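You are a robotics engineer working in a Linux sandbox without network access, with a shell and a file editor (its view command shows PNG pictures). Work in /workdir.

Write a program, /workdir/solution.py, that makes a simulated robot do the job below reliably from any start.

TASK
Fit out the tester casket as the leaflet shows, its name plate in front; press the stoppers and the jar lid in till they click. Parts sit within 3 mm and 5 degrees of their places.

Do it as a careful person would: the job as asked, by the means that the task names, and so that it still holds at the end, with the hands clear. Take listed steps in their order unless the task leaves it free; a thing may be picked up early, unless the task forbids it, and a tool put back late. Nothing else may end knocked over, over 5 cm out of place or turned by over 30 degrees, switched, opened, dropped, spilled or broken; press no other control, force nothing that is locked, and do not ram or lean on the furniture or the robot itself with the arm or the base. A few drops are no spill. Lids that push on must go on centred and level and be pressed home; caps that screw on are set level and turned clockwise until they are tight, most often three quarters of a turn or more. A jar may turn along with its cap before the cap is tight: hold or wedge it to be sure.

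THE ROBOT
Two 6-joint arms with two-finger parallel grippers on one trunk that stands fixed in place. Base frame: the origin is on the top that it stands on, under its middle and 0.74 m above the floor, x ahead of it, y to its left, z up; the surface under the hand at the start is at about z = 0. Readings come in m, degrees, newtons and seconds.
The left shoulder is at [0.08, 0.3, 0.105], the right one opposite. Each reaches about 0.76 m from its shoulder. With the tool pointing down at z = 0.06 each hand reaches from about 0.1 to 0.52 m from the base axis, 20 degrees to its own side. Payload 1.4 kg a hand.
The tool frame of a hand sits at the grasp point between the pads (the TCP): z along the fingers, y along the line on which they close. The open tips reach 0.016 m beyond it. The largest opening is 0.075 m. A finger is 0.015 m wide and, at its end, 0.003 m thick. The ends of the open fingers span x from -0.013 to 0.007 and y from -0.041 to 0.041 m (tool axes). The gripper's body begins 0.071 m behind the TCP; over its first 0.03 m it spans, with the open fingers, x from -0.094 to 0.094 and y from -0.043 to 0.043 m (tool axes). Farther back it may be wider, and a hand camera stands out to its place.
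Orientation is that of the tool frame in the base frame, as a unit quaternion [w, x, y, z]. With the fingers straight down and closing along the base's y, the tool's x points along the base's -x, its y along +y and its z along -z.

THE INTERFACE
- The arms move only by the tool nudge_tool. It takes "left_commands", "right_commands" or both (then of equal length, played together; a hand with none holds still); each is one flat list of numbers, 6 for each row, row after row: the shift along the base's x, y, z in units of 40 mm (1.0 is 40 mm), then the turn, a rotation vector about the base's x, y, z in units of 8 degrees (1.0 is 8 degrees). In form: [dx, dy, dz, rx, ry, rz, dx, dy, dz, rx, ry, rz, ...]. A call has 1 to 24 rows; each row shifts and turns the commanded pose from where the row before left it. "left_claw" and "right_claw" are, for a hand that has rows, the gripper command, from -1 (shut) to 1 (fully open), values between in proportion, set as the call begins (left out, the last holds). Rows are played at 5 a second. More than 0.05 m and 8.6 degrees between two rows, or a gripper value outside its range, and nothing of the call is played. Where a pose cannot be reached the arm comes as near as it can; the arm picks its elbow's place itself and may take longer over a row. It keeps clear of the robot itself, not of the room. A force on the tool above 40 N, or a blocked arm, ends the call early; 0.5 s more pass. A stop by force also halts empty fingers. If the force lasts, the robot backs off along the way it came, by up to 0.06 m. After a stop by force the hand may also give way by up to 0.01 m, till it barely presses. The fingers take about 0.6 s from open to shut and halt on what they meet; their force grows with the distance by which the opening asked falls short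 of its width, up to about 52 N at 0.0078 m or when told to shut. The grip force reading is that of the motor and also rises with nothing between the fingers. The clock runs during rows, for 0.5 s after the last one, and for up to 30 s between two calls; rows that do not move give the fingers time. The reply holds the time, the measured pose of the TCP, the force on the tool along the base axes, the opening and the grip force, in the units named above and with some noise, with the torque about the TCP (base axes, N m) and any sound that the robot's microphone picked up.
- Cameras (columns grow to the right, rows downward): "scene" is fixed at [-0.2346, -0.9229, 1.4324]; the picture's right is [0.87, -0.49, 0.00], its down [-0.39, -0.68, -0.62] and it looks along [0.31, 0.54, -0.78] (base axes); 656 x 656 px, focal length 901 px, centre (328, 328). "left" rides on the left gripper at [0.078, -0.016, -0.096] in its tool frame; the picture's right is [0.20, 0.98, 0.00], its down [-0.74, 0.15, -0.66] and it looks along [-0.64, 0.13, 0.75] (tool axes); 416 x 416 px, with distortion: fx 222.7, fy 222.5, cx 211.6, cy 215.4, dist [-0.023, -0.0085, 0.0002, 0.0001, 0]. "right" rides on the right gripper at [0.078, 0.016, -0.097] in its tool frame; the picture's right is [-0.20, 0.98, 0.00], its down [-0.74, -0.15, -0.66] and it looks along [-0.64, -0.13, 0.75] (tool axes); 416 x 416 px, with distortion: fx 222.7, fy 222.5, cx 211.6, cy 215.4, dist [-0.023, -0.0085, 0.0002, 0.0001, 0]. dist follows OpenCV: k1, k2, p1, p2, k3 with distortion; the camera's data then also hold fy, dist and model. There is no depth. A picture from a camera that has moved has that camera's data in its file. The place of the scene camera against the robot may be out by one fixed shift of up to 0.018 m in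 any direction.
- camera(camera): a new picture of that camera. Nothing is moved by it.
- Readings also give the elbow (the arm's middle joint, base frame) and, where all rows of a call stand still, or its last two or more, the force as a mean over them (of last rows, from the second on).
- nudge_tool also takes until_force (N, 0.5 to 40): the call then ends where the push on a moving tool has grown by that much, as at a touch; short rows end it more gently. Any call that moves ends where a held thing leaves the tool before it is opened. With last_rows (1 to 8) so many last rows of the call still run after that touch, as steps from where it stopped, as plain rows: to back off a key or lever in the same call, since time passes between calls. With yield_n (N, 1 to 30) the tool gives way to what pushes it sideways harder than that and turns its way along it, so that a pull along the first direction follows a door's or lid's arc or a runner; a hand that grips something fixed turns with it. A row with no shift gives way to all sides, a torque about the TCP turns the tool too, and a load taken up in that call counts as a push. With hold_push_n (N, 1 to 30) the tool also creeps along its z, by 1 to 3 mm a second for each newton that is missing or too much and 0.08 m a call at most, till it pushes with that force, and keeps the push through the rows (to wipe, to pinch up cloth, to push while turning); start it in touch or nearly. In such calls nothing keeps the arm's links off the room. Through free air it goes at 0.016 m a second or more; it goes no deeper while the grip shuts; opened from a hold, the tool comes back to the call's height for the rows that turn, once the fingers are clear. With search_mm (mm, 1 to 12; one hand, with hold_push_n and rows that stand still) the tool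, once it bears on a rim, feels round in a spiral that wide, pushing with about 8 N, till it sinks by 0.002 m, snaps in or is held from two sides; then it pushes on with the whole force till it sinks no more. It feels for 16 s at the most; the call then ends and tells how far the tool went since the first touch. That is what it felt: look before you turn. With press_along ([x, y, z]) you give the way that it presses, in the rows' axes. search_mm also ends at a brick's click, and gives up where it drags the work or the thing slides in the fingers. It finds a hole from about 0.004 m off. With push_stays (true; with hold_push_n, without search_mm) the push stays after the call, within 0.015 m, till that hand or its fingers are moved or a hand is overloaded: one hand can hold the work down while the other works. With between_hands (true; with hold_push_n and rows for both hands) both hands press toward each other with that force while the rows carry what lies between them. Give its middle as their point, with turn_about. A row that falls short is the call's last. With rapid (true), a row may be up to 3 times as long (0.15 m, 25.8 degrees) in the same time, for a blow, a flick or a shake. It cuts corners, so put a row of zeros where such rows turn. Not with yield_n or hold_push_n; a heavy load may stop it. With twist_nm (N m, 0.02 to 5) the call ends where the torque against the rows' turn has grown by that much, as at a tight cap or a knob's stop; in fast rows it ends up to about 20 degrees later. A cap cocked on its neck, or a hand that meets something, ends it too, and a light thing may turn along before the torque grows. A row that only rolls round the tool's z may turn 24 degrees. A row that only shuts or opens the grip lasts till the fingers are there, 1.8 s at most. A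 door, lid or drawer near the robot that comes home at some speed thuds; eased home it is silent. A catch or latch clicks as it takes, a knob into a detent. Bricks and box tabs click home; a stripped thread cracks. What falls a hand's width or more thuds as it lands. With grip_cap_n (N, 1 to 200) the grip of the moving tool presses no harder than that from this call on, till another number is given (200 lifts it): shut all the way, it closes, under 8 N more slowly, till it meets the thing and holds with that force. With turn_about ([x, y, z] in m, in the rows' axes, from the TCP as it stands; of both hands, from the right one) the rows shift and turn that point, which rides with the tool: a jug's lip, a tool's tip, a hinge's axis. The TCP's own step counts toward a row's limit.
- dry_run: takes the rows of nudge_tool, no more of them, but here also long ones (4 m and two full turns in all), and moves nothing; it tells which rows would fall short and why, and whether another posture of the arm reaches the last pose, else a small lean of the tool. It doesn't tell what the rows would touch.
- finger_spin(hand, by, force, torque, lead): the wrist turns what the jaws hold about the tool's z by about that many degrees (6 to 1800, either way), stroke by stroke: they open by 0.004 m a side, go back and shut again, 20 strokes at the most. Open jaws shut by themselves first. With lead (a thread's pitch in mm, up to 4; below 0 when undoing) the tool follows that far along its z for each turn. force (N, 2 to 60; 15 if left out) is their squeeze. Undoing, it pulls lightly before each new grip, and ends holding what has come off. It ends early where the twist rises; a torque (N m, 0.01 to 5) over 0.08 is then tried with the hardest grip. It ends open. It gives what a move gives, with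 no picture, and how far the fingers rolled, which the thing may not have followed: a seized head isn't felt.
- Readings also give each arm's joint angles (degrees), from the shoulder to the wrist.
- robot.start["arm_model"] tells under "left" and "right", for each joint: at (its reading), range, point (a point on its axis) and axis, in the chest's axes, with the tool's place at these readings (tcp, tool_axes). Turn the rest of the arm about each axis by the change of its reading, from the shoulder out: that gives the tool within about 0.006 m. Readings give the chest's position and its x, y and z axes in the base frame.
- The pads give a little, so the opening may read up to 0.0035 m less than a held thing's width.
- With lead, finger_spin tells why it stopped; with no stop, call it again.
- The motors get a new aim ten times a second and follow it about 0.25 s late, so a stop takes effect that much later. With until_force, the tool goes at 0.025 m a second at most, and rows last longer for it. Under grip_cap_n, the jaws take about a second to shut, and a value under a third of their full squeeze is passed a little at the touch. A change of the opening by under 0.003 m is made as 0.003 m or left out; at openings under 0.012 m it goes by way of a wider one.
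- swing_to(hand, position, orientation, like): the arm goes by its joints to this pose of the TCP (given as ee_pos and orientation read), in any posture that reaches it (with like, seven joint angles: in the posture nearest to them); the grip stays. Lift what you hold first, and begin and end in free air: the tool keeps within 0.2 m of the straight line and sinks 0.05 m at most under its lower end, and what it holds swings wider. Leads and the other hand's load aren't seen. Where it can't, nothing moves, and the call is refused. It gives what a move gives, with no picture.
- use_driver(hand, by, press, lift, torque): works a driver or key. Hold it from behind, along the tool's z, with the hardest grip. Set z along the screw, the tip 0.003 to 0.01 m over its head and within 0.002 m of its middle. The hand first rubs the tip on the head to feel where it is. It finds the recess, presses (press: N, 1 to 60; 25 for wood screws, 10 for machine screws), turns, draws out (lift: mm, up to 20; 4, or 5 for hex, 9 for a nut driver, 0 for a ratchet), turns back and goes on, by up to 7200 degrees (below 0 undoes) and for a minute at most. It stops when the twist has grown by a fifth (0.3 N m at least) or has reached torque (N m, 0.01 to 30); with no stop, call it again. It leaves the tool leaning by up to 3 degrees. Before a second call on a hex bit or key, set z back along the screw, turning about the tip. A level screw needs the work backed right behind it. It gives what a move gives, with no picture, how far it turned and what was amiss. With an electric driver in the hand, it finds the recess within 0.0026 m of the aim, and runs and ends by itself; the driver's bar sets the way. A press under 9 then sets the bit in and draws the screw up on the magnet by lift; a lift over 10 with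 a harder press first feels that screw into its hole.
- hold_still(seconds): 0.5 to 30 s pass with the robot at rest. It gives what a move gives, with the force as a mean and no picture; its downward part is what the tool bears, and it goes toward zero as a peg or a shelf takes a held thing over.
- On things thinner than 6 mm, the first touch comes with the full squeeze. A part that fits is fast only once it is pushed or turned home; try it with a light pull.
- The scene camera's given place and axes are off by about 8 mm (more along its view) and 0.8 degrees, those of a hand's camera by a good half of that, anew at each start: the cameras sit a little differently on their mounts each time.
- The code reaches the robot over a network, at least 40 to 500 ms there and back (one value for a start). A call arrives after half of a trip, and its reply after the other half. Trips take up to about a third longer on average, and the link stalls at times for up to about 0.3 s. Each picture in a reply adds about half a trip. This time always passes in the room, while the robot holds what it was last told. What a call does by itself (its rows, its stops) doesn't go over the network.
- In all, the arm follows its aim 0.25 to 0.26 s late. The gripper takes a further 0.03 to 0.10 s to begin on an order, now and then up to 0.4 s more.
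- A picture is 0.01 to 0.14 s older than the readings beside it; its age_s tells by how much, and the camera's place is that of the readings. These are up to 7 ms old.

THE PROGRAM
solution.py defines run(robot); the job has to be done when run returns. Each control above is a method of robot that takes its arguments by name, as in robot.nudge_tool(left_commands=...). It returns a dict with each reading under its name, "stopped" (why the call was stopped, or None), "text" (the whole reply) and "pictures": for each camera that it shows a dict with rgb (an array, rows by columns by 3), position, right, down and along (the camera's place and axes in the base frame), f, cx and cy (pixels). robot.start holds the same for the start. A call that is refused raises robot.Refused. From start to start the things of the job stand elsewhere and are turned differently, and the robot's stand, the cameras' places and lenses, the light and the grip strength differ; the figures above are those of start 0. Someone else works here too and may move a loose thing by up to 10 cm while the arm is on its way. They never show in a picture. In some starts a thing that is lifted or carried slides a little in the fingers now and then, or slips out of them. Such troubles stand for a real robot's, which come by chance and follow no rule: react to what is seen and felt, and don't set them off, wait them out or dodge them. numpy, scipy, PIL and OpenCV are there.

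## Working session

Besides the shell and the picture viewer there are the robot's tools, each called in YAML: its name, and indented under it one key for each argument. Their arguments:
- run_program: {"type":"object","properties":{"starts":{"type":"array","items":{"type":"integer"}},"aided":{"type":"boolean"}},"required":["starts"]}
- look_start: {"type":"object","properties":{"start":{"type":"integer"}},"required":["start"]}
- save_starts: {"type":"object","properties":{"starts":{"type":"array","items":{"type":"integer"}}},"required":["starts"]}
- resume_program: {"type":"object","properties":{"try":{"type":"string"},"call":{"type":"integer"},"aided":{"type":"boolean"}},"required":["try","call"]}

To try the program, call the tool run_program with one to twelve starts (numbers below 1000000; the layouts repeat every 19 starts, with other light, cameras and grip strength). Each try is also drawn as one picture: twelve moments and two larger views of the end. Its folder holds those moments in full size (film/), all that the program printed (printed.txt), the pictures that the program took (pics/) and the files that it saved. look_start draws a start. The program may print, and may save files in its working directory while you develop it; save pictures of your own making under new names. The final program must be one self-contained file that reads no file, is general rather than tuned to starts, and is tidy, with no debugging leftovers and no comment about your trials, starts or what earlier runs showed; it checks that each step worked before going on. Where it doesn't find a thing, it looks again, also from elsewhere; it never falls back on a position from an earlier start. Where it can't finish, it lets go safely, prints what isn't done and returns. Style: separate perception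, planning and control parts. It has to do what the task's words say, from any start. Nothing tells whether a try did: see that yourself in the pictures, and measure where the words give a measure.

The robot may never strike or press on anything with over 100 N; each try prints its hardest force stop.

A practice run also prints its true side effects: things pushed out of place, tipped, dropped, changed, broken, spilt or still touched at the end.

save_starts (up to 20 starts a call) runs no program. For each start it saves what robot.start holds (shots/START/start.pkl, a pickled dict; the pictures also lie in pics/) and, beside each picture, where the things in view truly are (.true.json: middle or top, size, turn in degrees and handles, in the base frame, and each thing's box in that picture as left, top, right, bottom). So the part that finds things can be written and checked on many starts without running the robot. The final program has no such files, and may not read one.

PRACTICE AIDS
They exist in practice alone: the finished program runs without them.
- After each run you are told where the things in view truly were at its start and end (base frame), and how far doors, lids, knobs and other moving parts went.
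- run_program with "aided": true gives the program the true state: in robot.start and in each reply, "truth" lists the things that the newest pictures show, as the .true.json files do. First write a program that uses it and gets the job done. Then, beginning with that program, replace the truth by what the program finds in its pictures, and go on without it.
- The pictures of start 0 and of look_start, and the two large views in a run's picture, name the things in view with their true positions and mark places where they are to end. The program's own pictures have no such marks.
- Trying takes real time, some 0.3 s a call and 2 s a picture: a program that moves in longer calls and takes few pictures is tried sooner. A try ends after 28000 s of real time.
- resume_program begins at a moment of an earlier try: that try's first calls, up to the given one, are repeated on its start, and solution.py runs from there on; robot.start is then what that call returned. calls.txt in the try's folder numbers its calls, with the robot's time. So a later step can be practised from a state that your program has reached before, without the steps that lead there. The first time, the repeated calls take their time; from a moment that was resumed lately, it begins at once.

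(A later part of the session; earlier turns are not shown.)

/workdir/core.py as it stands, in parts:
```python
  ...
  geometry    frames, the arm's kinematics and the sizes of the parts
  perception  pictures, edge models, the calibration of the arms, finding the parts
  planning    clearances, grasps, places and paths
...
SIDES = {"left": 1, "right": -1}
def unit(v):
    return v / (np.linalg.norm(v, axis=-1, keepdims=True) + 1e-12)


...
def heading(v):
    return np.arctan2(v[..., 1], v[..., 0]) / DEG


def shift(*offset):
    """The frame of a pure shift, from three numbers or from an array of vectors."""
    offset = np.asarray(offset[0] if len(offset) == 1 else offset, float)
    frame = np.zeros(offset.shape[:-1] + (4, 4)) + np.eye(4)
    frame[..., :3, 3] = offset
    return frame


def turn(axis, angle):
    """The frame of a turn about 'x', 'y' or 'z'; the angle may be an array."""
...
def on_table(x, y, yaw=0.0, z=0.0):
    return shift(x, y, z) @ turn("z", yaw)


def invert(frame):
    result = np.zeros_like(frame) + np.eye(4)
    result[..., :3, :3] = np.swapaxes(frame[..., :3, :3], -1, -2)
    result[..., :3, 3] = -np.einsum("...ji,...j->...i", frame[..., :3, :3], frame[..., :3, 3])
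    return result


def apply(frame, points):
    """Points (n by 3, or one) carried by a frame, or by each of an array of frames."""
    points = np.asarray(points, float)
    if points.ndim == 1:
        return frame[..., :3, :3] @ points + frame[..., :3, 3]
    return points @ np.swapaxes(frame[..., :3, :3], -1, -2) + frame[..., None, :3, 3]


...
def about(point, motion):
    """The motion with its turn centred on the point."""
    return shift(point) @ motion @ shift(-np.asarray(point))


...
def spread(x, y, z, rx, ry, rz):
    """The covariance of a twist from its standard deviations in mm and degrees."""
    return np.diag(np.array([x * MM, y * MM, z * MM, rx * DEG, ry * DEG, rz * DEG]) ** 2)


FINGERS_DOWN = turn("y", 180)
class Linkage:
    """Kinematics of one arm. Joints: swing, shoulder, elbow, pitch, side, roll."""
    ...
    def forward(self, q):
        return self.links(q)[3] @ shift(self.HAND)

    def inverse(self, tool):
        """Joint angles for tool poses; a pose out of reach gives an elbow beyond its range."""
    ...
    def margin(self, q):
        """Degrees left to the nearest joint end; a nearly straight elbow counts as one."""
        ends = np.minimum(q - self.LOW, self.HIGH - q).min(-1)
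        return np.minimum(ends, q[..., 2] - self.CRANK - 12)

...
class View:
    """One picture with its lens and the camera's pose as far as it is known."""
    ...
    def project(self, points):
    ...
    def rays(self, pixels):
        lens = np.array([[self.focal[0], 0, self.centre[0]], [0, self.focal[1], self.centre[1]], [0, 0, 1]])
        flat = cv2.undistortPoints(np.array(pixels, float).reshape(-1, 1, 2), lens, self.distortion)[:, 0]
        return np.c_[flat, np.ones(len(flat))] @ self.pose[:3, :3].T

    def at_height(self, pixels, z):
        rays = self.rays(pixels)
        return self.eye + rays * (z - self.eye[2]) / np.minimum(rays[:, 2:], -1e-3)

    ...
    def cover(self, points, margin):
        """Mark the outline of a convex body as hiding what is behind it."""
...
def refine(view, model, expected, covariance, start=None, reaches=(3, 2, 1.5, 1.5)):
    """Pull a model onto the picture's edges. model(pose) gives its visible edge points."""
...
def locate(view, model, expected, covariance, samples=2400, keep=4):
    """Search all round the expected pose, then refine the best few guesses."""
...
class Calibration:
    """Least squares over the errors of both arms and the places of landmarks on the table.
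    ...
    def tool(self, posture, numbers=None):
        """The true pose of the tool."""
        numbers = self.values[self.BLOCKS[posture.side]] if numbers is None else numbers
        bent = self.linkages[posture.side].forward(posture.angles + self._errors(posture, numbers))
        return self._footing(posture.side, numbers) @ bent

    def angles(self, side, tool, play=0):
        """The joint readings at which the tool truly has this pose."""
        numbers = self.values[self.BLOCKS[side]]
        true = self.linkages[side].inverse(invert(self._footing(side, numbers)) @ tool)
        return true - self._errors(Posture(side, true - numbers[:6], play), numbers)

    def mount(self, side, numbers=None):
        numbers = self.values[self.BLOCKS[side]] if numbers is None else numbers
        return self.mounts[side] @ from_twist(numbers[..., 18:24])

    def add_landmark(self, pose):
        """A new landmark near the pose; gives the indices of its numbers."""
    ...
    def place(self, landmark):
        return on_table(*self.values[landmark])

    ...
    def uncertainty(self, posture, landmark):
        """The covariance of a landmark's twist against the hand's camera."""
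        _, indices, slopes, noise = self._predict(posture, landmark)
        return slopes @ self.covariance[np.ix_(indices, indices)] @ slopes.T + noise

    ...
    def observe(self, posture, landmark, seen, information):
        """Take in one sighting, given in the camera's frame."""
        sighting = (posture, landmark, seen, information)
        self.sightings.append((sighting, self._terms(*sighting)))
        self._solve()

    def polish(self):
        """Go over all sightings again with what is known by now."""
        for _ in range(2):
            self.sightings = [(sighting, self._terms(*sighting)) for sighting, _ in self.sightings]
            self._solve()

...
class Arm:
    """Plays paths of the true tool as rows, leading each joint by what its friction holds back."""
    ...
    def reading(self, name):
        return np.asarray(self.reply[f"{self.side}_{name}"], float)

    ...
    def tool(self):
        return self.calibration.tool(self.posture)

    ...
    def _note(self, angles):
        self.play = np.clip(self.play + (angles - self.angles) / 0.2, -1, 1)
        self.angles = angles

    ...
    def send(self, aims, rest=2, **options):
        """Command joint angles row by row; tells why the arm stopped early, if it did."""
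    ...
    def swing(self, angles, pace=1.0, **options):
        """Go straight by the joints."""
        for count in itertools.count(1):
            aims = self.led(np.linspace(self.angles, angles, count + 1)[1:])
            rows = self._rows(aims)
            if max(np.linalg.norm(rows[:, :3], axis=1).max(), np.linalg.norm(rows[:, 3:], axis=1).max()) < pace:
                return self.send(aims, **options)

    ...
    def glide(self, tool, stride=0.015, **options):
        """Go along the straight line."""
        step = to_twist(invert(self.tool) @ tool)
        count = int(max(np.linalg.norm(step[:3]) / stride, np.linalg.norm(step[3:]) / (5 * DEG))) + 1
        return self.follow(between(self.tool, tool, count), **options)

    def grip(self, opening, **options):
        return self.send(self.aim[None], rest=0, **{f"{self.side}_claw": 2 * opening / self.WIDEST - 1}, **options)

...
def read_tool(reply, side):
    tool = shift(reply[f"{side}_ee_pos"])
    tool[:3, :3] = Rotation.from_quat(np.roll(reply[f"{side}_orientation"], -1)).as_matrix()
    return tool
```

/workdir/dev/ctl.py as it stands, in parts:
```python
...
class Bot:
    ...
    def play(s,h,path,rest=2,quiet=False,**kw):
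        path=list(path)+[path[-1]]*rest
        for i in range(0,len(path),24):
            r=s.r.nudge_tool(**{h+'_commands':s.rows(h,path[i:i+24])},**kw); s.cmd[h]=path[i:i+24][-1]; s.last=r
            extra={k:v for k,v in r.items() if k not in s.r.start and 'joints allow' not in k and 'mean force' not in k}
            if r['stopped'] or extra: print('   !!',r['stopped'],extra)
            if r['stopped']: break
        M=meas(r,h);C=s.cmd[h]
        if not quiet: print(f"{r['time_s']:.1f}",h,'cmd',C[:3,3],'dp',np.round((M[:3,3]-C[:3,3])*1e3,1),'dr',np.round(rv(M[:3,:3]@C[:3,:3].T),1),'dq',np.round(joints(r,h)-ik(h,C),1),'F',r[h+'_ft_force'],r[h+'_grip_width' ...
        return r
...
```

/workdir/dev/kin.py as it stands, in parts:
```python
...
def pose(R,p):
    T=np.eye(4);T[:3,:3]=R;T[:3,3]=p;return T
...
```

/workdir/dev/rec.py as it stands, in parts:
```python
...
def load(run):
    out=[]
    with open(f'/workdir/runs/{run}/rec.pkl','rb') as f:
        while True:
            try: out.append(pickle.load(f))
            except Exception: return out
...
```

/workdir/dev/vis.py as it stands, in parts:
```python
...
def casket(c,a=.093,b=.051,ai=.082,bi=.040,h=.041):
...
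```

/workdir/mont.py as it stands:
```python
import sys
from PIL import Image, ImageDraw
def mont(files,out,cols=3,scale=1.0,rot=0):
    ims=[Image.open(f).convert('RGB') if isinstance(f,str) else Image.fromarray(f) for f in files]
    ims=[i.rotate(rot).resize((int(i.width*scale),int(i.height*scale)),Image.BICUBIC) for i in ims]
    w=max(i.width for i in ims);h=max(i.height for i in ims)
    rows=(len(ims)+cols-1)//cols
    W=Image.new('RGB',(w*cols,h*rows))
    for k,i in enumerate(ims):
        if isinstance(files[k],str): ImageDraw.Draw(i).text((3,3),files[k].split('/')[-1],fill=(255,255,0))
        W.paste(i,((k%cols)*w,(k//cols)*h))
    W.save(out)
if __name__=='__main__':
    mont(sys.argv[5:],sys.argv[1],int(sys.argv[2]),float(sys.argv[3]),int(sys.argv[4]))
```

View /workdir/v/a.png

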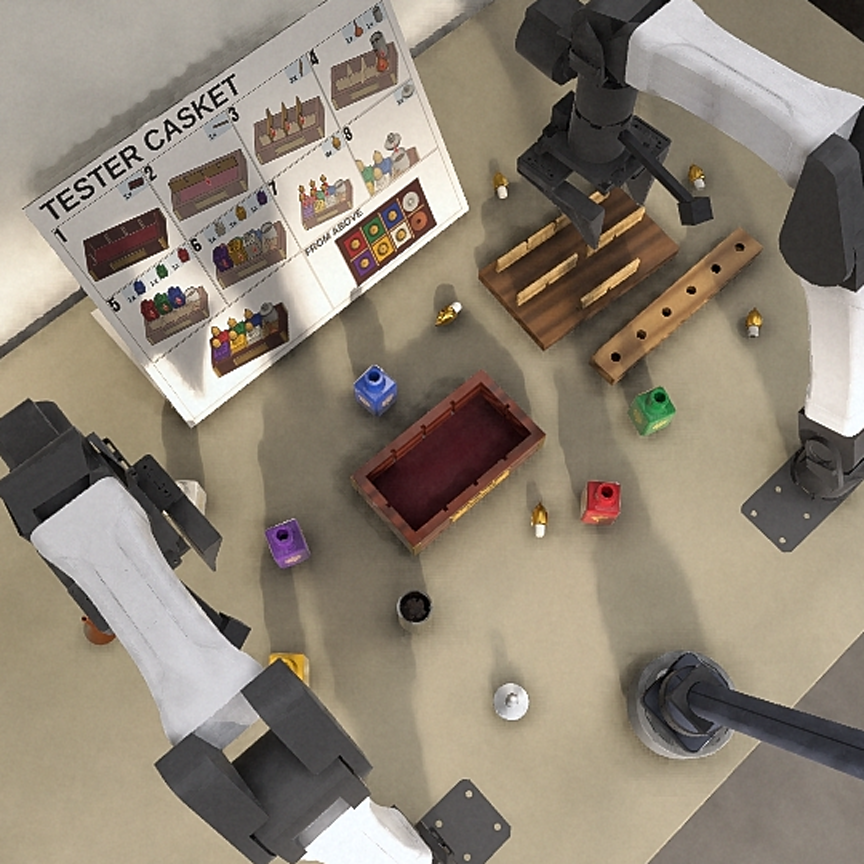

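```bash
cd /workdir; cat > dev/ex.py <<'E'
import sys;sys.path[:0]=['/workdir','/workdir/dev']
from core import *
import vis,pickle,rec
np.set_printoptions(precision=3,suppress=True,linewidth=200)
def hand(yaw=0,pitch=0,az=None):
    az=yaw if az is None else az
    return turn('z',az)@turn('y',pitch)@turn('z',yaw-az)@FINGERS_DOWN
def truth(r,name): return [on_table(*t['centre'][:2],t['yaw']) for t in r.truth if t['name'].startswith(name)]
class X:
    def __init__(s,robot):
        s.r=r=robot
        s.L={h:Linkage([.06,.3*k,.105]) for h,k in SIDES.items()}
        a=r.hold_still(seconds=.5);mounts={}
        for h in SIDES: mounts[h]=invert(read_tool(a,h))@View(r.camera(camera=h)['pictures'][h]).pose
        s.cal=Calibration(s.L,mounts,{h:s.L[h].inverse(read_tool(a,h)) for h in SIDES})
        s.arms={h:Arm(r,h,s.cal) for h in SIDES};s.shots=[];s.moves=[]
        s.truth0=r.start.get('truth')
    def t0(s,name): return [on_table(*t['centre'][:2],t['yaw']) for t in s.truth0 if t['name'].startswith(name)]
    def viewpose(s,h,target,dist,R,pix=(211,130)):
        m=s.cal.mount(h);d=unit(np.array([(pix[0]-211)/222.6,(pix[1]-215)/222.6,1]));p=apply(m,d*dist)
        return shift(np.asarray(target)-R[:3,:3]@p)@R
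    def go(s,h,T,**kw):
        a=s.arms[h];q=s.cal.angles(h,T)
        if a.linkage.margin(q)<1: print('unreachable',T[:3,3],q);return False
        q0=a.angles.copy();st=a.swing(q,**kw);s.moves.append((h,q0,a.aim.copy(),a.angles.copy()))
        if st: print('stopped',st)
        return True
    def look(s,h,tag=''):
        a=s.arms[h];v=a.look();s.shots.append((tag,h,a.posture,v.rgb,v.focal,v.centre,v.distortion,a.opening));s.mask(v,a);return v
    def mask(s,v,a):
        w=a.opening/2
        for k in(1,-1):
            P=np.array([[x,k*(w+y),z] for x,y,z in[(.007,0,.016),(-.008,0,.016),(.007,.004,.016),(-.008,.004,.016),(.033,0,-.055),(.033,.025,-.055),(-.03,0,-.055),(-.03,.025,-.055)]])
            v.cover(apply(a.tool,P),4)
        v.clear[330:]=False
    def sight(s,h,lm,tag='casket'):
        a=s.arms[h];v=s.look(h,tag);model=lambda T:vis.casket(apply(invert(T),v.eye))
        C=s.cal.place(lm);f=locate(v,model,C,s.cal.uncertainty(a.posture,lm),samples=4800,keep=8)
        g=refine(v,model,f.pose,spread(8,8,8,4,4,4))
        if g.support>.6: s.cal.observe(a.posture,lm,invert(v.pose)@g.pose,g.information)
        print(f'{g.support:.2f}/{np.linalg.norm(f.pose[:3,3]-C[:3,3])*1e3:.1f}',end=' ')
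        return g
    def calibrate(s,h,lm):
        C=s.cal.place(lm)[:3,3]+[0,0,.03];az=heading(C-s.L[h].base)
        for dy,p,d in((0,0,.21),(50,0,.2),(90,-10,.19),(20,-25,.19),(-50,-10,.2),(-90,0,.19),(-20,10,.18),(0,-10,.23)):
            if s.go(h,s.viewpose(h,C,d,hand(az+dy,p,az))): s.sight(h,lm)
        s.cal.polish();print()
    def park(s,h): s.go(h,shift(.25,.36*SIDES[h],.14)@hand(20*SIDES[h]))
    def save(s): pickle.dump((s.cal,s.shots,s.moves),open('x.pkl','wb'))
E
cat > solution.py <<'E'
import sys; sys.path.insert(0,'/workdir/dev')
from ex import *
def run(robot):
    r=rec.Rec(robot);x=X(r);lm=x.cal.add_landmark(x.t0('tester')[0])
    lid=View(r.start['pictures']['scene']).at_height([[379.4,498.1]],.008)[0];print('lid',lid)
    def closeups(h,name,p,dists=(.13,.13,.12,.12,.13)):
        a=x.arms[h];az=heading(p-a.linkage.base)
        for (dy,pi),d in zip(((0,0),(60,0),(-60,0),(0,-25),(0,25)),dists):
            T=x.viewpose(h,p,d,hand(az+dy,pi,az),(211,150))
            T[2,3]=max(T[2,3],.088)
            if x.go(h,T): x.look(h,name)
    h='left';x.calibrate(h,lm)
    for n,z in(('purple',.035),('oudh',.035),('copper',.03)): closeups(h,n,x.t0(n)[0][:3,3]+[0,0,z])
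    closeups(h,'lid',lid)
    a=x.arms[h];p=lid.copy();az=heading(p-a.linkage.base)
    x.park(h);h='right';x.calibrate(h,lm)
    closeups(h,'stopper',np.array([.229,-.032,.009]));closeups(h,'rack',np.array([.42,-.285,.02]),(.18,)*5);closeups(h,'holes',np.array([.31,-.28,.02]),(.18,)*5)
    x.park(h);x.save()
    h='left';a=x.arms[h]
    T=shift(.2,.4,.08)@hand(30);x.go(h,shift(0,0,.05)@T);x.go(h,T)
    def rep(tag): print(tag,'aim-meas',a.aim-a.angles,'tool',a.tool[:3,3]*1e3,a.reading('ft_force'),a.reply['stopped'])
    rep('before')
    R=a.linkage.forward(a.angles+[2,2,-2,2,2,2]);q=a.linkage.inverse(R)
    a.reply=r.swing_to(hand=h,position=R[:3,3].tolist(),orientation=np.roll(Rotation.from_matrix(R[:3,:3]).as_quat(),1).tolist());a._note(a.linkage.inverse(read_tool(a.reply,h)));a.aim=q;rep('swing')
    a.send(a.aim[None]);rep('still')
    for d in(4,-4): a.swing(a.angles+d*np.array([1,-1,-1,1,1,1]));rep('mv')
    a.grip(0.0)
    for f in(4,10):
        a.glide(shift(.2,.4,.035)@hand(30));rep('above');a.glide(shift(.2,.4,-.01)@hand(30),.003,until_force=f);rep('touch');print(a.reply['text'][:300])
        a.send(a.aim[None]);rep('still')
        a.glide(shift(.2,.4,.06)@hand(30));rep('up')
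        for d in(4,-4): a.swing(a.angles+d*np.array([1,-1,-1,1,1,1]));rep('mv')
    a.grip(.04);a.glide(shift(.2,.4,.13)@hand(30))
    C=x.cal.place(lm);G=C@shift(-.0875,0,.036)@hand(90)
    for G in(G,G@turn('z',180)):
        print(x.cal.angles(h,G))
        if abs(x.cal.angles(h,G)[5])<90: break
    x.go(h,shift(0,0,.08)@G);x.sight(h,lm);a.glide(G);rep('at wall');a.grip(0);rep('gripped');print(a.opening);x.look(h,'held')
    a.glide(shift(0,0,.004)@G);rep('lift');x.look(h,'held')
    G2=shift(-.03,0,0)@about(C[:3,3],turn('z',40))@G
    a.glide(shift(0,0,.004)@G2);rep('moved');x.look(h,'held');a.glide(G2);a.grip(.04);a.glide(shift(0,0,.08)@G2);x.look(h,'held');x.park(h);x.save()
E
```

```text
(no output)
```

run_program:
  starts: [7]
  aided: true

```text
start 7: the program ran to its end; ended at 182 s after 112 calls; force stops 0; side effects: none; picture: runs/007_start7/film.png
truly, at the start (base frame, m): tester casket middle [0.34, -0.002, 0.021], turned -91.0 degrees; long divider middle [0.468, -0.289, 0.022], turned -95.0 degrees; short divider middle [0.424, -0.233, 0.022], turned -95.0 degrees; short divider middle [0.416, -0.337, 0.022], turned -95.0 degrees; short divider middle [0.372, -0.281, 0.022], turned -95.0 degrees; red decanter middle [0.197, -0.089, 0.032], turned 41.0 degrees; green decanter middle [0.232, -0.205, 0.032], turned 162.0 degrees; blue decanter middle [0.453, 0.003, 0.032], turned -175.0 degrees; purple decanter middle [0.385, 0.184, 0.032], turned 161.0 degrees; yellow decanter middle [0.282, 0.266, 0.032], turned 140.0 degrees; white decanter middle [0.494, 0.236, 0.032], turned 47.0 degrees; oudh jar middle [0.243, 0.133, 0.028], turned -97.0 degrees; copper funnel middle [0.452, 0.38, 0.028], turned 117.0 degrees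; decanter stopper middle [0.474, -0.126, 0.009], turned -86.0 degrees; decanter stopper middle [0.229, -0.032, 0.009], turned 133.0 degrees; decanter stopper middle [0.527, -0.356, 0.009], turned 84.0 degrees
truly, at the end (base frame, m): tester casket middle [0.312, 0.0, 0.021], turned -52.0 degrees; long divider middle [0.468, -0.289, 0.022], turned -95.0 degrees; short divider middle [0.424, -0.233, 0.022], turned -95.0 degrees; short divider middle [0.416, -0.337, 0.022], turned -95.0 degrees; short divider middle [0.372, -0.281, 0.022], turned -95.0 degrees; red decanter middle [0.197, -0.089, 0.032], turned 41.0 degrees; green decanter middle [0.232, -0.205, 0.032], turned 162.0 degrees; blue decanter middle [0.453, 0.003, 0.032], turned -175.0 degrees; purple decanter middle [0.385, 0.184, 0.032], turned 161.0 degrees; yellow decanter middle [0.282, 0.266, 0.032], turned 140.0 degrees; white decanter middle [0.494, 0.236, 0.032], turned 47.0 degrees; oudh jar middle [0.243, 0.133, 0.028], turned -97.0 degrees; copper funnel middle [0.452, 0.38, 0.028], turned 117.0 degrees; decanter stopper middle [0.474, -0.126, 0.009], turned -86.0 degrees; decanter stopper middle [0.229, -0.032, 0.009], turned 133.0 degrees; decanter stopper middle [0.527, -0.356, 0.009], turned 84.0 degrees
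n row 7 (left hand): the force on the tool changed by as much as was asked; the commanded pose now lies on the row's line, as far along as the tool got
time_s: 145.0
left_ee_pos: [0.2011, 0.3912, 0.0184]
left_orientation: [-0.034, -0.262, 0.964, -0.02]
left_ft_force: [0.3, 0.1, 1.5]
left_wrist_torque: [0.06, -0.08, -0.01]
left_grip_width: 0.0
left_grasp_force: 39.7
left_joint angles: [-33.2, -3.1, 0.0, 133.8, 53.8, 89.0, -2.8]
left_elbow: [0.065, 0
still aim-meas [-0.035  0.006 -0.006 -0.001 -0.003  0.035] tool [197.922 397.186  16.674] [1.8 0.3 0.6] None
up aim-meas [ 0.148 -0.357 -0.958  0.245 -0.053  0.134] tool [197.909 399.26   60.316] [ 0.3 -1.6 -2.8] None
mv aim-meas [-0.116 -0.296 -0.768  0.241  0.518  0.603] tool [187.199 419.749  90.302] [ 1.1 -0.8 -2.3] None
mv aim-meas [-0.248  0.281  0.687 -0.62  -0.204 -0.476] tool [195.332 399.45   60.448] [-0.8  1.6  2.7] None
above aim-meas [-0.364  0.322  0.55  -0.638  0.259 -0.286] tool [198.122 399.472  33.539] [-0.9  0.2  1.5] None
touch aim-meas [0. 0. 0. 0. 0. 0.] tool [195.773 397.366  16.723] [ 0.6 -1.8 -0.8] stopped in row 10 (left hand): the force on the tool changed by as much as was asked; the commanded pose now lies on the row's line, as far along as the tool got
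time_s: 154.6
left_ee_pos: [0.199, 0.3913, 0.0185]
left_orientation: [-0.035, -0.265, 0.963, -0.021]
left_ft_force: [0.6, -1.8, -0.8]
left_wrist_torque: [0.1, -0.02, 0.02]
left_grip_width: 0.0
left_grasp_force: 40.7
left_joint angles: [-33.6, -3.4, 0.0, 134.0, 54.0, 89.0, -2.9]
left_elbow: [0.0639, 
still aim-meas [-0.032 -0.03   0.028  0.004  0.002 -0.079] tool [195.895 397.416  16.718] [ 1.9  0.4 -0.4] None
up aim-meas [-0.512 -0.158 -1.09   0.538  0.14   0.202] tool [198.646 399.415  60.227] [ 0.7 -1.4 -1.9] None
mv aim-meas [-0.519 -0.463 -0.502  0.295  0.808  0.544] tool [188.675 421.157  90.701] [-0.4 -1.3 -3. ] None
mv aim-meas [-1.006  0.424  0.528 -0.593  0.005 -0.048] tool [196.086 401.061  60.532] [-0.6  0.   2. ] None
[-31.922  31.072  85.413  66.478  -2.005  30.675]
0.90/2.5 at wall aim-meas [-0.365  0.955 -0.119 -0.115  0.698 -0.622] tool [342.292  85.496  34.197] [ 0.6 -0.1  2.6] None
gripped aim-meas [-0.315  0.991 -0.858  0.432  0.662 -0.671] tool [340.96   86.161  31.347] [0.2 0.3 1.2] None
0.0108
lift aim-meas [-0.021  0.268 -2.264  1.571  0.59  -0.38 ] tool [341.23   86.602  32.165] [-7.1  2.3 -5.4] None
moved aim-meas [-0.002 -0.986 -1.327  1.998 -1.348  0.879] tool [256.797  68.279  29.559] [ 5.2 -3.9 -4.8] None
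```

```bash
cd /workdir
head -32 runs/007_start7/printed.txt | cut -c1-220; cat > dev/s1.py <<'E'
from ex import *
from mont import mont
cal,shots,moves=pickle.load(open('/workdir/runs/007_start7/x.pkl','rb'))
def mk(s,cal=cal):
    tag,h,P,rgb,f,c,d,op=s;T=cal.tool(P)@cal.mount(h)
    v=View(dict(rgb=rgb,f=f[0],fy=f[1],cx=c[0]+.5,cy=c[1]+.5,dist=d,position=T[:3,3],right=T[:3,0],down=T[:3,1],along=T[:3,2]));return v
if __name__=='__main__':
    ims=[]
    for n,p in(('purple',(.385,.184,.032)),('oudh',(.243,.133,.028)),('copper',(.452,.38,.028)),('lid',None),('stopper',(.229,-.032,.009))):
        row=[]
        for s in shots:
            if s[0]==n:
                v=mk(s);u=v.project(np.array(p)) if p else np.array([211,150]);u=np.clip(u,60,350).astype(int)
                k=60 if n in('purple','oudh','copper') else 45
                row.append(cv2.resize(v.rgb[u[1]-k:u[1]+k,u[0]-k:u[0]+k][::-1,::-1],(250,250),interpolation=cv2.INTER_CUBIC))
        ims+=row+[np.zeros((250,250,3),np.uint8)]*(5-len(row))
    mont(ims,'/workdir/v/a.png',5,1,0)
E
cd dev; python3 s1.py
```

```text
lid [0.116 0.125 0.008]
unreachable [ 0.347 -0.006  0.131] [-46.654  59.208 -89.86  106.954  -0.726  -0.516]
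unreachable [0.35  0.002 0.121] [-41.351  44.348  43.473  92.282  -0.768  44.181]
0.93/9.1 0.85/2.8 0.91/1.1 0.95/0.7 unreachable [ 0.359 -0.027  0.096] [-47.675  66.865 -89.901 111.889  -2.033 -18.38 ]
0.84/0.4 
unreachable [0.418 0.178 0.088] [-18.025  70.714 -89.786 123.156  -0.991  -0.568]
unreachable [0.271 0.115 0.088] [-39.842  36.648  73.949  97.535  -0.84   -1.515]
unreachable [0.478 0.39  0.088] [ 12.361  59.898  22.928 100.11   -1.292   0.177]
unreachable [0.477 0.36  0.088] [  4.021  46.223  48.523  88.207  -1.274 -51.48 ]
unreachable [0.483 0.391 0.088] [ 12.265  72.594 -89.794 121.29   -0.993   0.414]
unreachable [0.131 0.095 0.088] [-68.793  20.743  97.658  89.511  -0.697  -2.367]
unreachable [ 0.348 -0.     0.13 ] [ 45.985  53.806  23.796 102.464   0.723   0.422]
unreachable [0.343 0.006 0.121] [51.322 44.356 43.4   92.219  0.682 45.084]
0.83/9.9 0.91/4.3 0.85/1.0 0.96/0.9 unreachable [0.364 0.014 0.102] [ 44.468  65.16  -89.768 108.955   0.586 -21.068]
0.90/0.1 
unreachable [ 0.246 -0.005  0.088] [ 58.232  53.694  42.822 106.677   1.183  -3.123]
unreachable [ 0.452 -0.279  0.088] [  2.639  70.463 -89.809 119.069   0.375  -3.263]
unreachable [ 0.342 -0.273  0.088] [ 4.911 34.206 77.668 92.026  0.458 -3.315]
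before aim-meas [-0.258  0.114  0.228 -0.023 -0.313  0.376] tool [199.872 399.061  76.394] [-1.5  0.6  1.3] None
swing aim-meas [ 0.375  0.274 -0.659  0.261  0.365  0.187] tool [194.492 404.597  77.556] [-1.6 -3.1 -1.8] None
still aim-meas [ 0.383  0.224 -0.615  0.267  0.366  0.179] tool [194.637 404.77   77.556] [-2.  -2.2 -1.9] None
mv aim-meas [ 0.427 -0.596 -0.751  0.589  0.171  0.336] tool [183.404 424.118 106.799] [ 1.  -0.9 -2.9] None
mv aim-meas [-0.328  0.499  0.56  -0.451 -0.448 -0.45 ] tool [193.302 405.897  76.623] [-0.4  1.2  1.3] None
above aim-meas [ 0.104  0.413  0.447 -0.506 -0.355 -0.63 ] tool [199.553 397.352  33.359] [0.4 2.  2.2] None
touch aim-meas [0. 0. 0. 0. 0. 0.] tool [197.988 397.141  16.677] [0.3 0.1 1.5] stopped in row 7 (left hand): the force on the tool changed by as much as was asked; the commanded pose now lies on the row's line, as far a
time_s: 145.0
left_ee_pos: [0.2011, 0.3912, 0.0184]
left_orientation: [-0.034, -0.262, 0.964, -0.02]
left_ft_force: [0.3, 0.1, 1.5]
left_wrist_torque: [0.06, -0.08, -0.01]
left_grip_width: 0.0
left_grasp_force: 39.7
```

View /workdir/v/a.png

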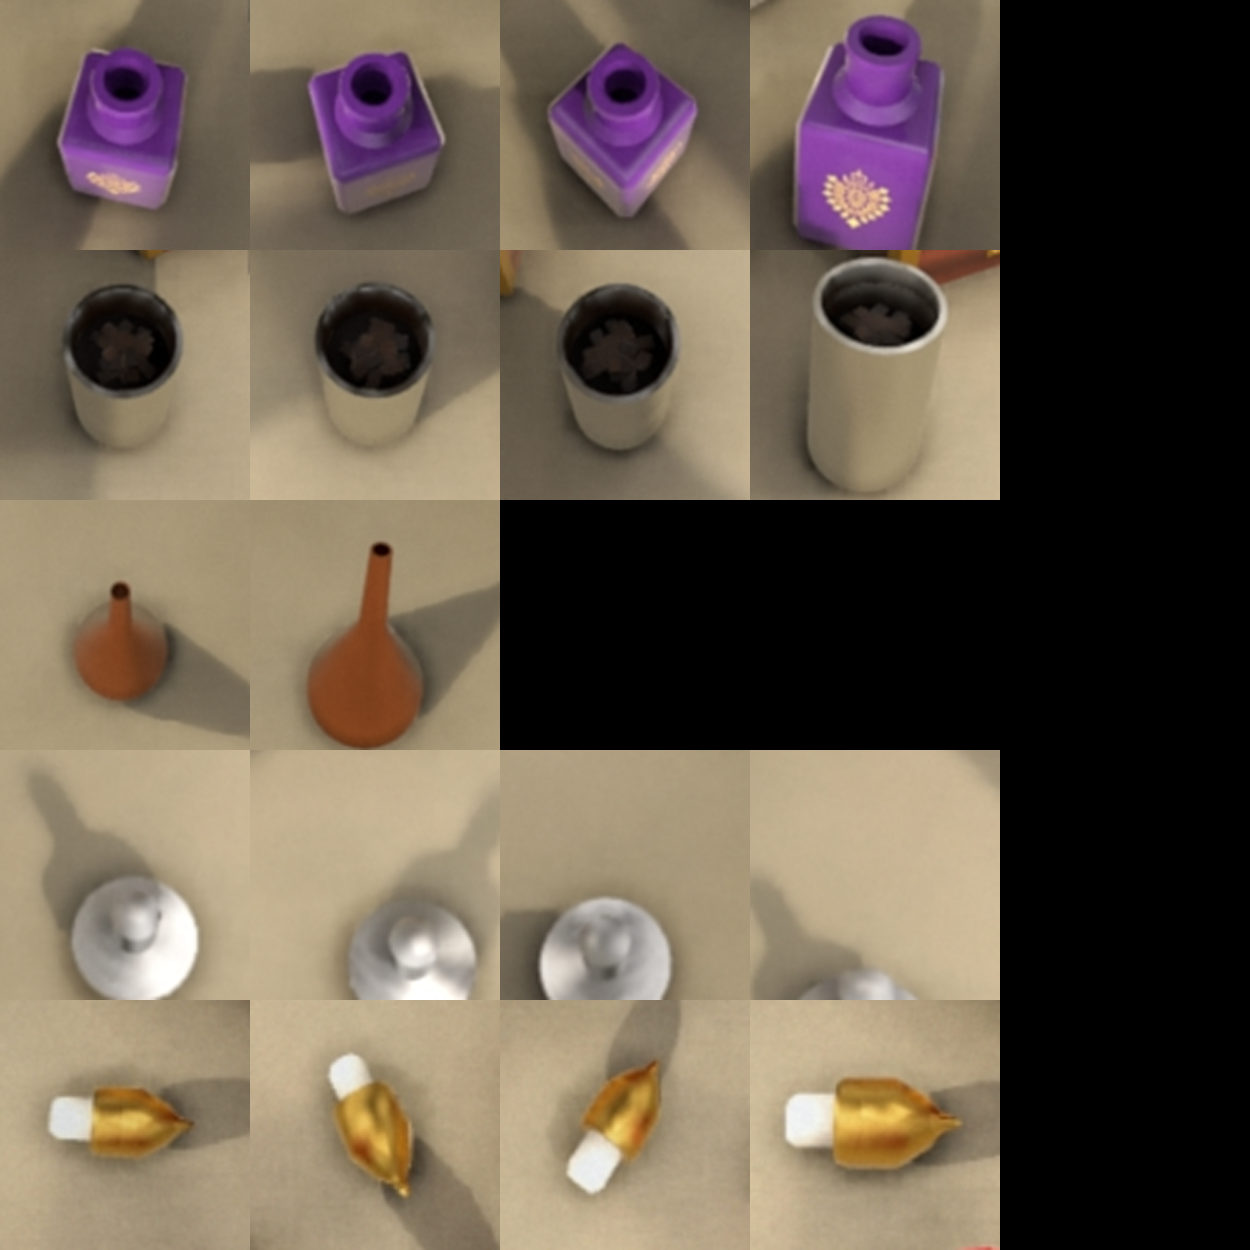

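```bash
cd /workdir/dev; cat > s2.py <<'E'
from s1 import *
def rect(v,O,ex,ey,xr,yr,S=7):
    X,Y=np.meshgrid(np.arange(xr[0],xr[1],1/S),np.arange(yr[1],yr[0],-1/S))
    uv=v.project(O+(X[...,None]*ex+Y[...,None]*ey)*1e-3).astype(np.float32)
    im=cv2.remap(v.rgb,uv,None,cv2.INTER_CUBIC)
    for x in range(int(np.ceil(xr[0]/5))*5,xr[1],5):
        for y in range(int(np.ceil(yr[0]/5))*5,yr[1],5):
            p=(int((x-xr[0])*S),int((yr[1]-y)*S));cv2.circle(im,p,2 if x%10==0 and y%10==0 else 1,(0,255,255) if x and y else (255,0,0),-1)
    return im
def tri(vs,uvs):
    A=np.zeros((3,3));b=np.zeros(3)
    for v,u in zip(vs,uvs):
        d=unit(v.rays([u])[0]);M=np.eye(3)-np.outer(d,d);A+=M;b+=M@v.eye
    return np.linalg.solve(A,b)
if __name__=='__main__':
    ims=[]
    for n,p in(('purple',(.385,.184,0)),('oudh',(.243,.133,0)),('copper',(.452,.38,0))):
        v=[mk(s) for s in shots if s[0]==n][-1];p=np.array(p);d=unit((p-v.eye)*[1,1,0]);ims.append(rect(v,p,np.cross(d,UP),UP,(-28,28),(-10,75)))
    mont(ims,'/workdir/v/a.png',3)
    ims=[];T=on_table(.229,-.032,133,.009)
    for s in shots:
        if s[0]=='stopper': ims.append(rect(mk(s),T[:3,3],T[:3,0],T[:3,1],(-22,22),(-22,22),9))
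    mont(ims,'/workdir/v/b.png',4,.8)
E
python3 s2.py
```

```text
(no output)
```

View /workdir/v/a.png

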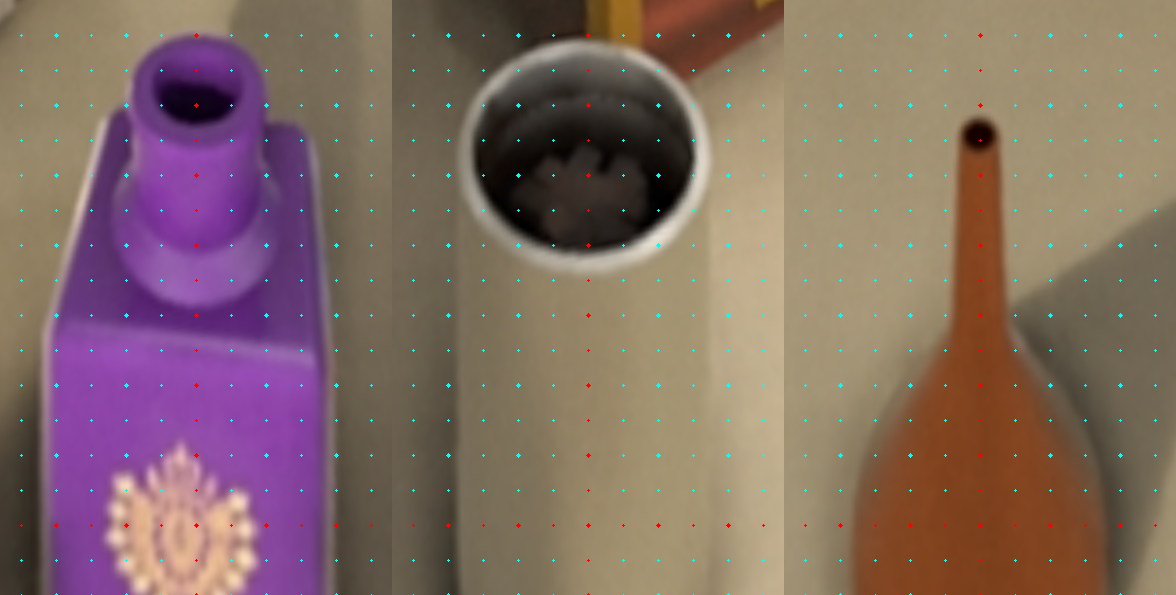

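View /workdir/v/b.png

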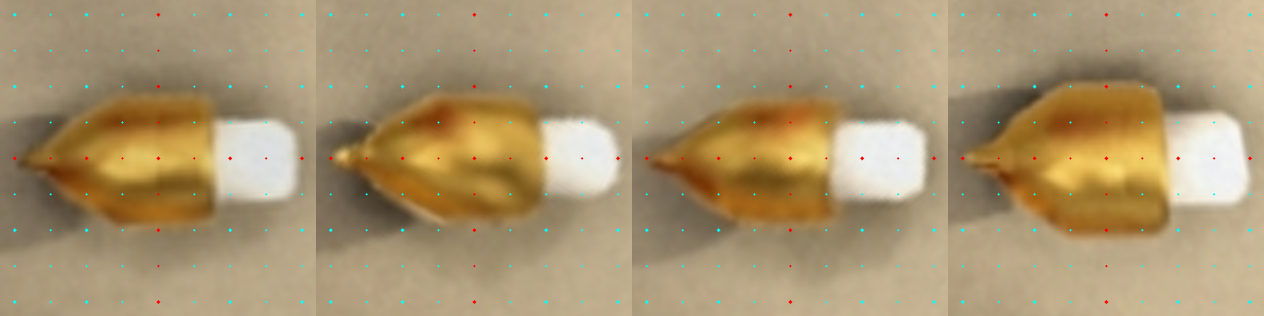

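```bash
cd /workdir/dev
cat > s3.py <<'E'
from ex import *
from mont import mont
res=pickle.load(open('/workdir/v/mounts.pkl','rb'))
def fv(run,h,k):
    M,S=res[run,h];v=View(S[k]['pic']);v.pose=M;v.w=S[k]['read'][h+'_grip_width'];return v
def grid(v,S=3,box=(0,130,416,416)):
    im=cv2.resize((255*(v.rgb/255.)**.55).astype(np.uint8),None,fx=S,fy=S,interpolation=cv2.INTER_CUBIC)
    for x in range(0,416,20):
        for y in range(0,416,20): cv2.circle(im,(int((x+.5)*S),int((y+.5)*S)),2 if x%100==0 and y%100==0 else 1,(255,0,0) if x%100==0 or y%100==0 else (0,255,255),-1)
    return np.ascontiguousarray(im[box[1]*S:box[3]*S,box[0]*S:box[2]*S])
if __name__=='__main__':
    print([fv('005_start1','left',k).w for k in range(5)])
    mont([grid(fv('005_start1','left',0),3,(0,160,416,400)),grid(fv('005_start1','left',3),3,(0,160,416,400))],'/workdir/v/a.png',1)
E
python3 s3.py
```

```text
[0.075, 0.056, 0.0381, 0.019, 0.0]
```

View /workdir/v/a.png

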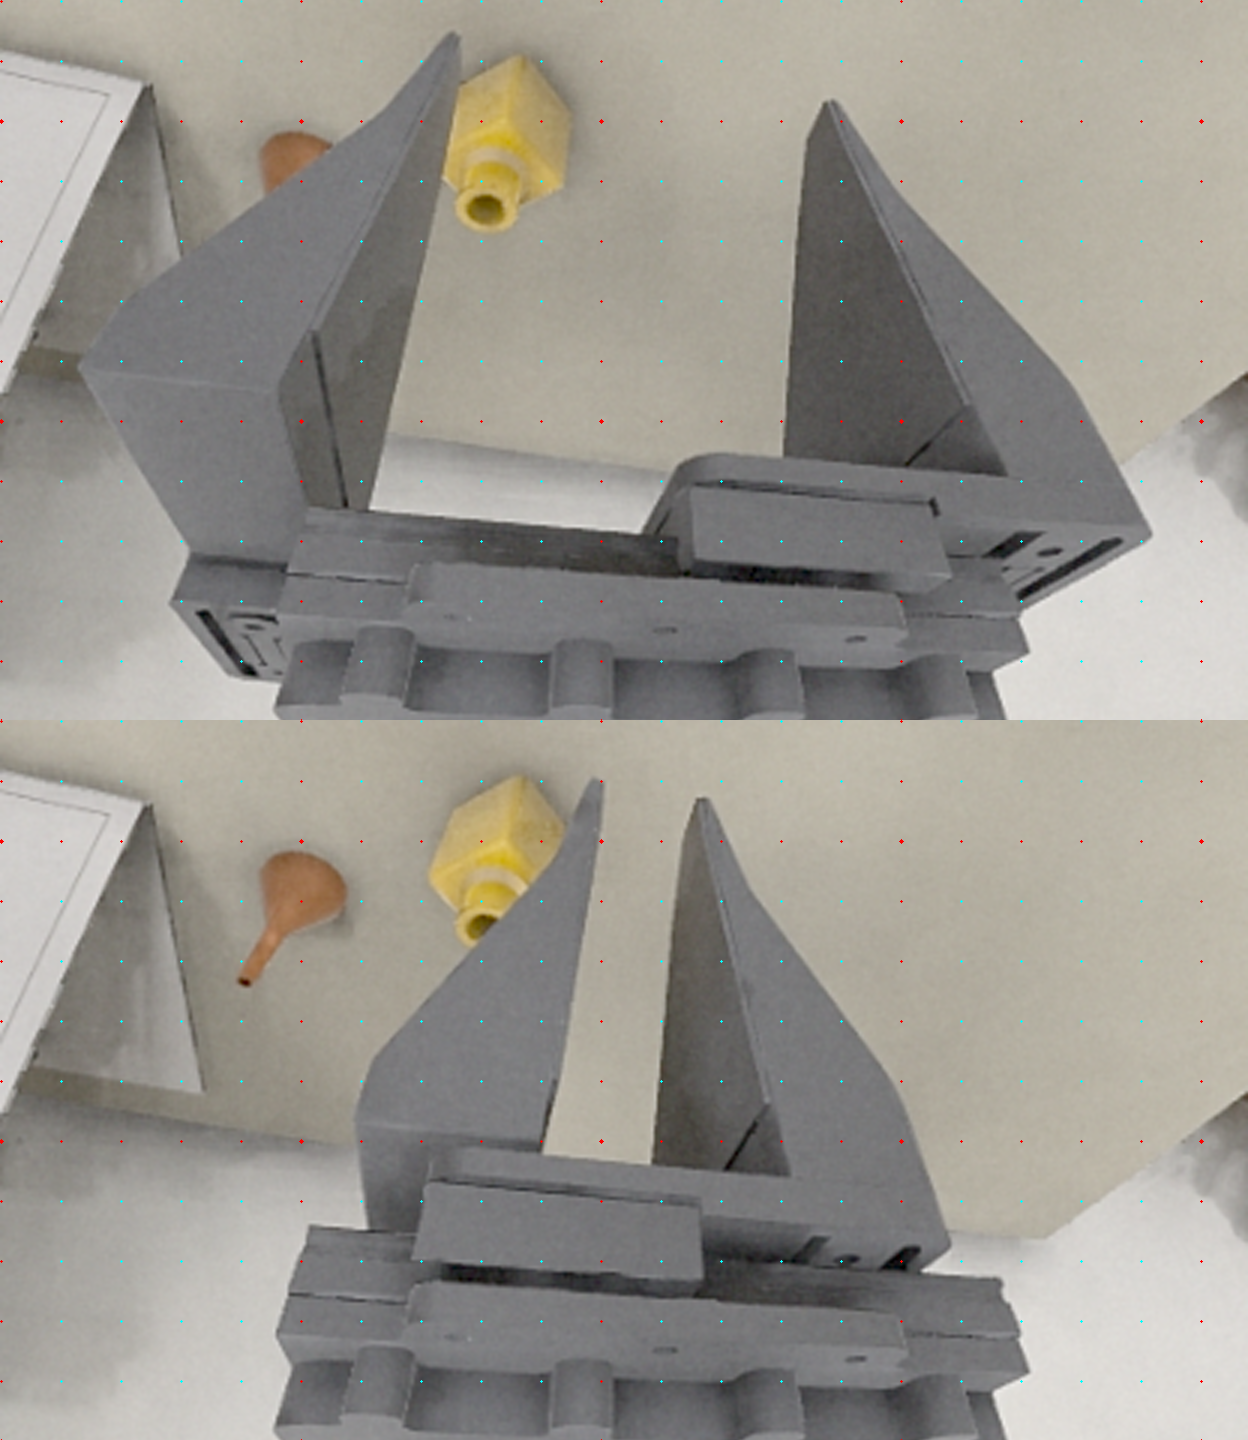

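```bash
cd /workdir/dev; cat > s4.py <<'E'
from s3 import *
a,b=fv('005_start1','left',0),fv('005_start1','left',3)
P={-1:dict(tip=(454,33,597,778),knee=(383,112,555,858),sh=(128,298,372,1060),base=(80,368,355,1122),pad=(315,332,556,1080),ib=(277,388,547,1128)),
1:dict(tip=(831,100,703,797),far=(807,143,684,845),knee=(903,200,752,893),sh=(1070,380,893,1080),base=(1152,532,950,1248),pad=(968,405,767,1103),ib=(1005,475,792,1178))}
for k,D in P.items():
    for n,(x0,y0,x1,y1) in D.items():
        A=np.zeros((3,3));B=np.zeros(3)
        for v,u in((a,(x0/3-.5,y0/3+159.5)),(b,(x1/3-.5,(y1-720)/3+159.5))):
            d=unit(v.rays([u])[0]);M=np.eye(3)-np.outer(d,d);A+=M;B+=M@(v.eye-[0,k*v.w/2,0])
        print(k,n,(np.linalg.solve(A,B)*1e3).round(1))
S=[s for s in pickle.load(open('/workdir/runs/004_start14/shots.pkl','rb')) if 'grip' in s['tag']]
print([(s['cam'],s['tag']) for s in S])
mont([(255*(s['pic']['rgb']/255.)**.6).astype(np.uint8) for s in S[:6]],'/workdir/v/a.png',3,1,180)
E
python3 s4.py
```

```text
-1 tip [ 6.9 -1.5 14.4]
-1 knee [  6.4  -7.5 -12.4]
-1 sh [  4.9 -25.7 -52.8]
-1 base [  6.5 -24.9 -62.4]
-1 pad [  6.2  -3.8 -54.4]
-1 ib [  8.7  -4.5 -62.6]
1 tip [ 6.1  1.6 15.4]
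1 far [-5.8  0.6 14.7]
1 knee [  7.6   7.1 -15.3]
1 sh [  5.9  23.2 -48.4]
1 base [  5.2  23.9 -69.7]
1 pad [  6.6   3.7 -54.6]
1 ib [  5.7   5.7 -63.6]
[('left', 'gripper'), ('scene', 'gripper'), ('left', 'gripper'), ('scene', 'gripper'), ('left', 'gripper'), ('scene', 'gripper'), ('left', 'gripper'), ('scene', 'gripper')]
```

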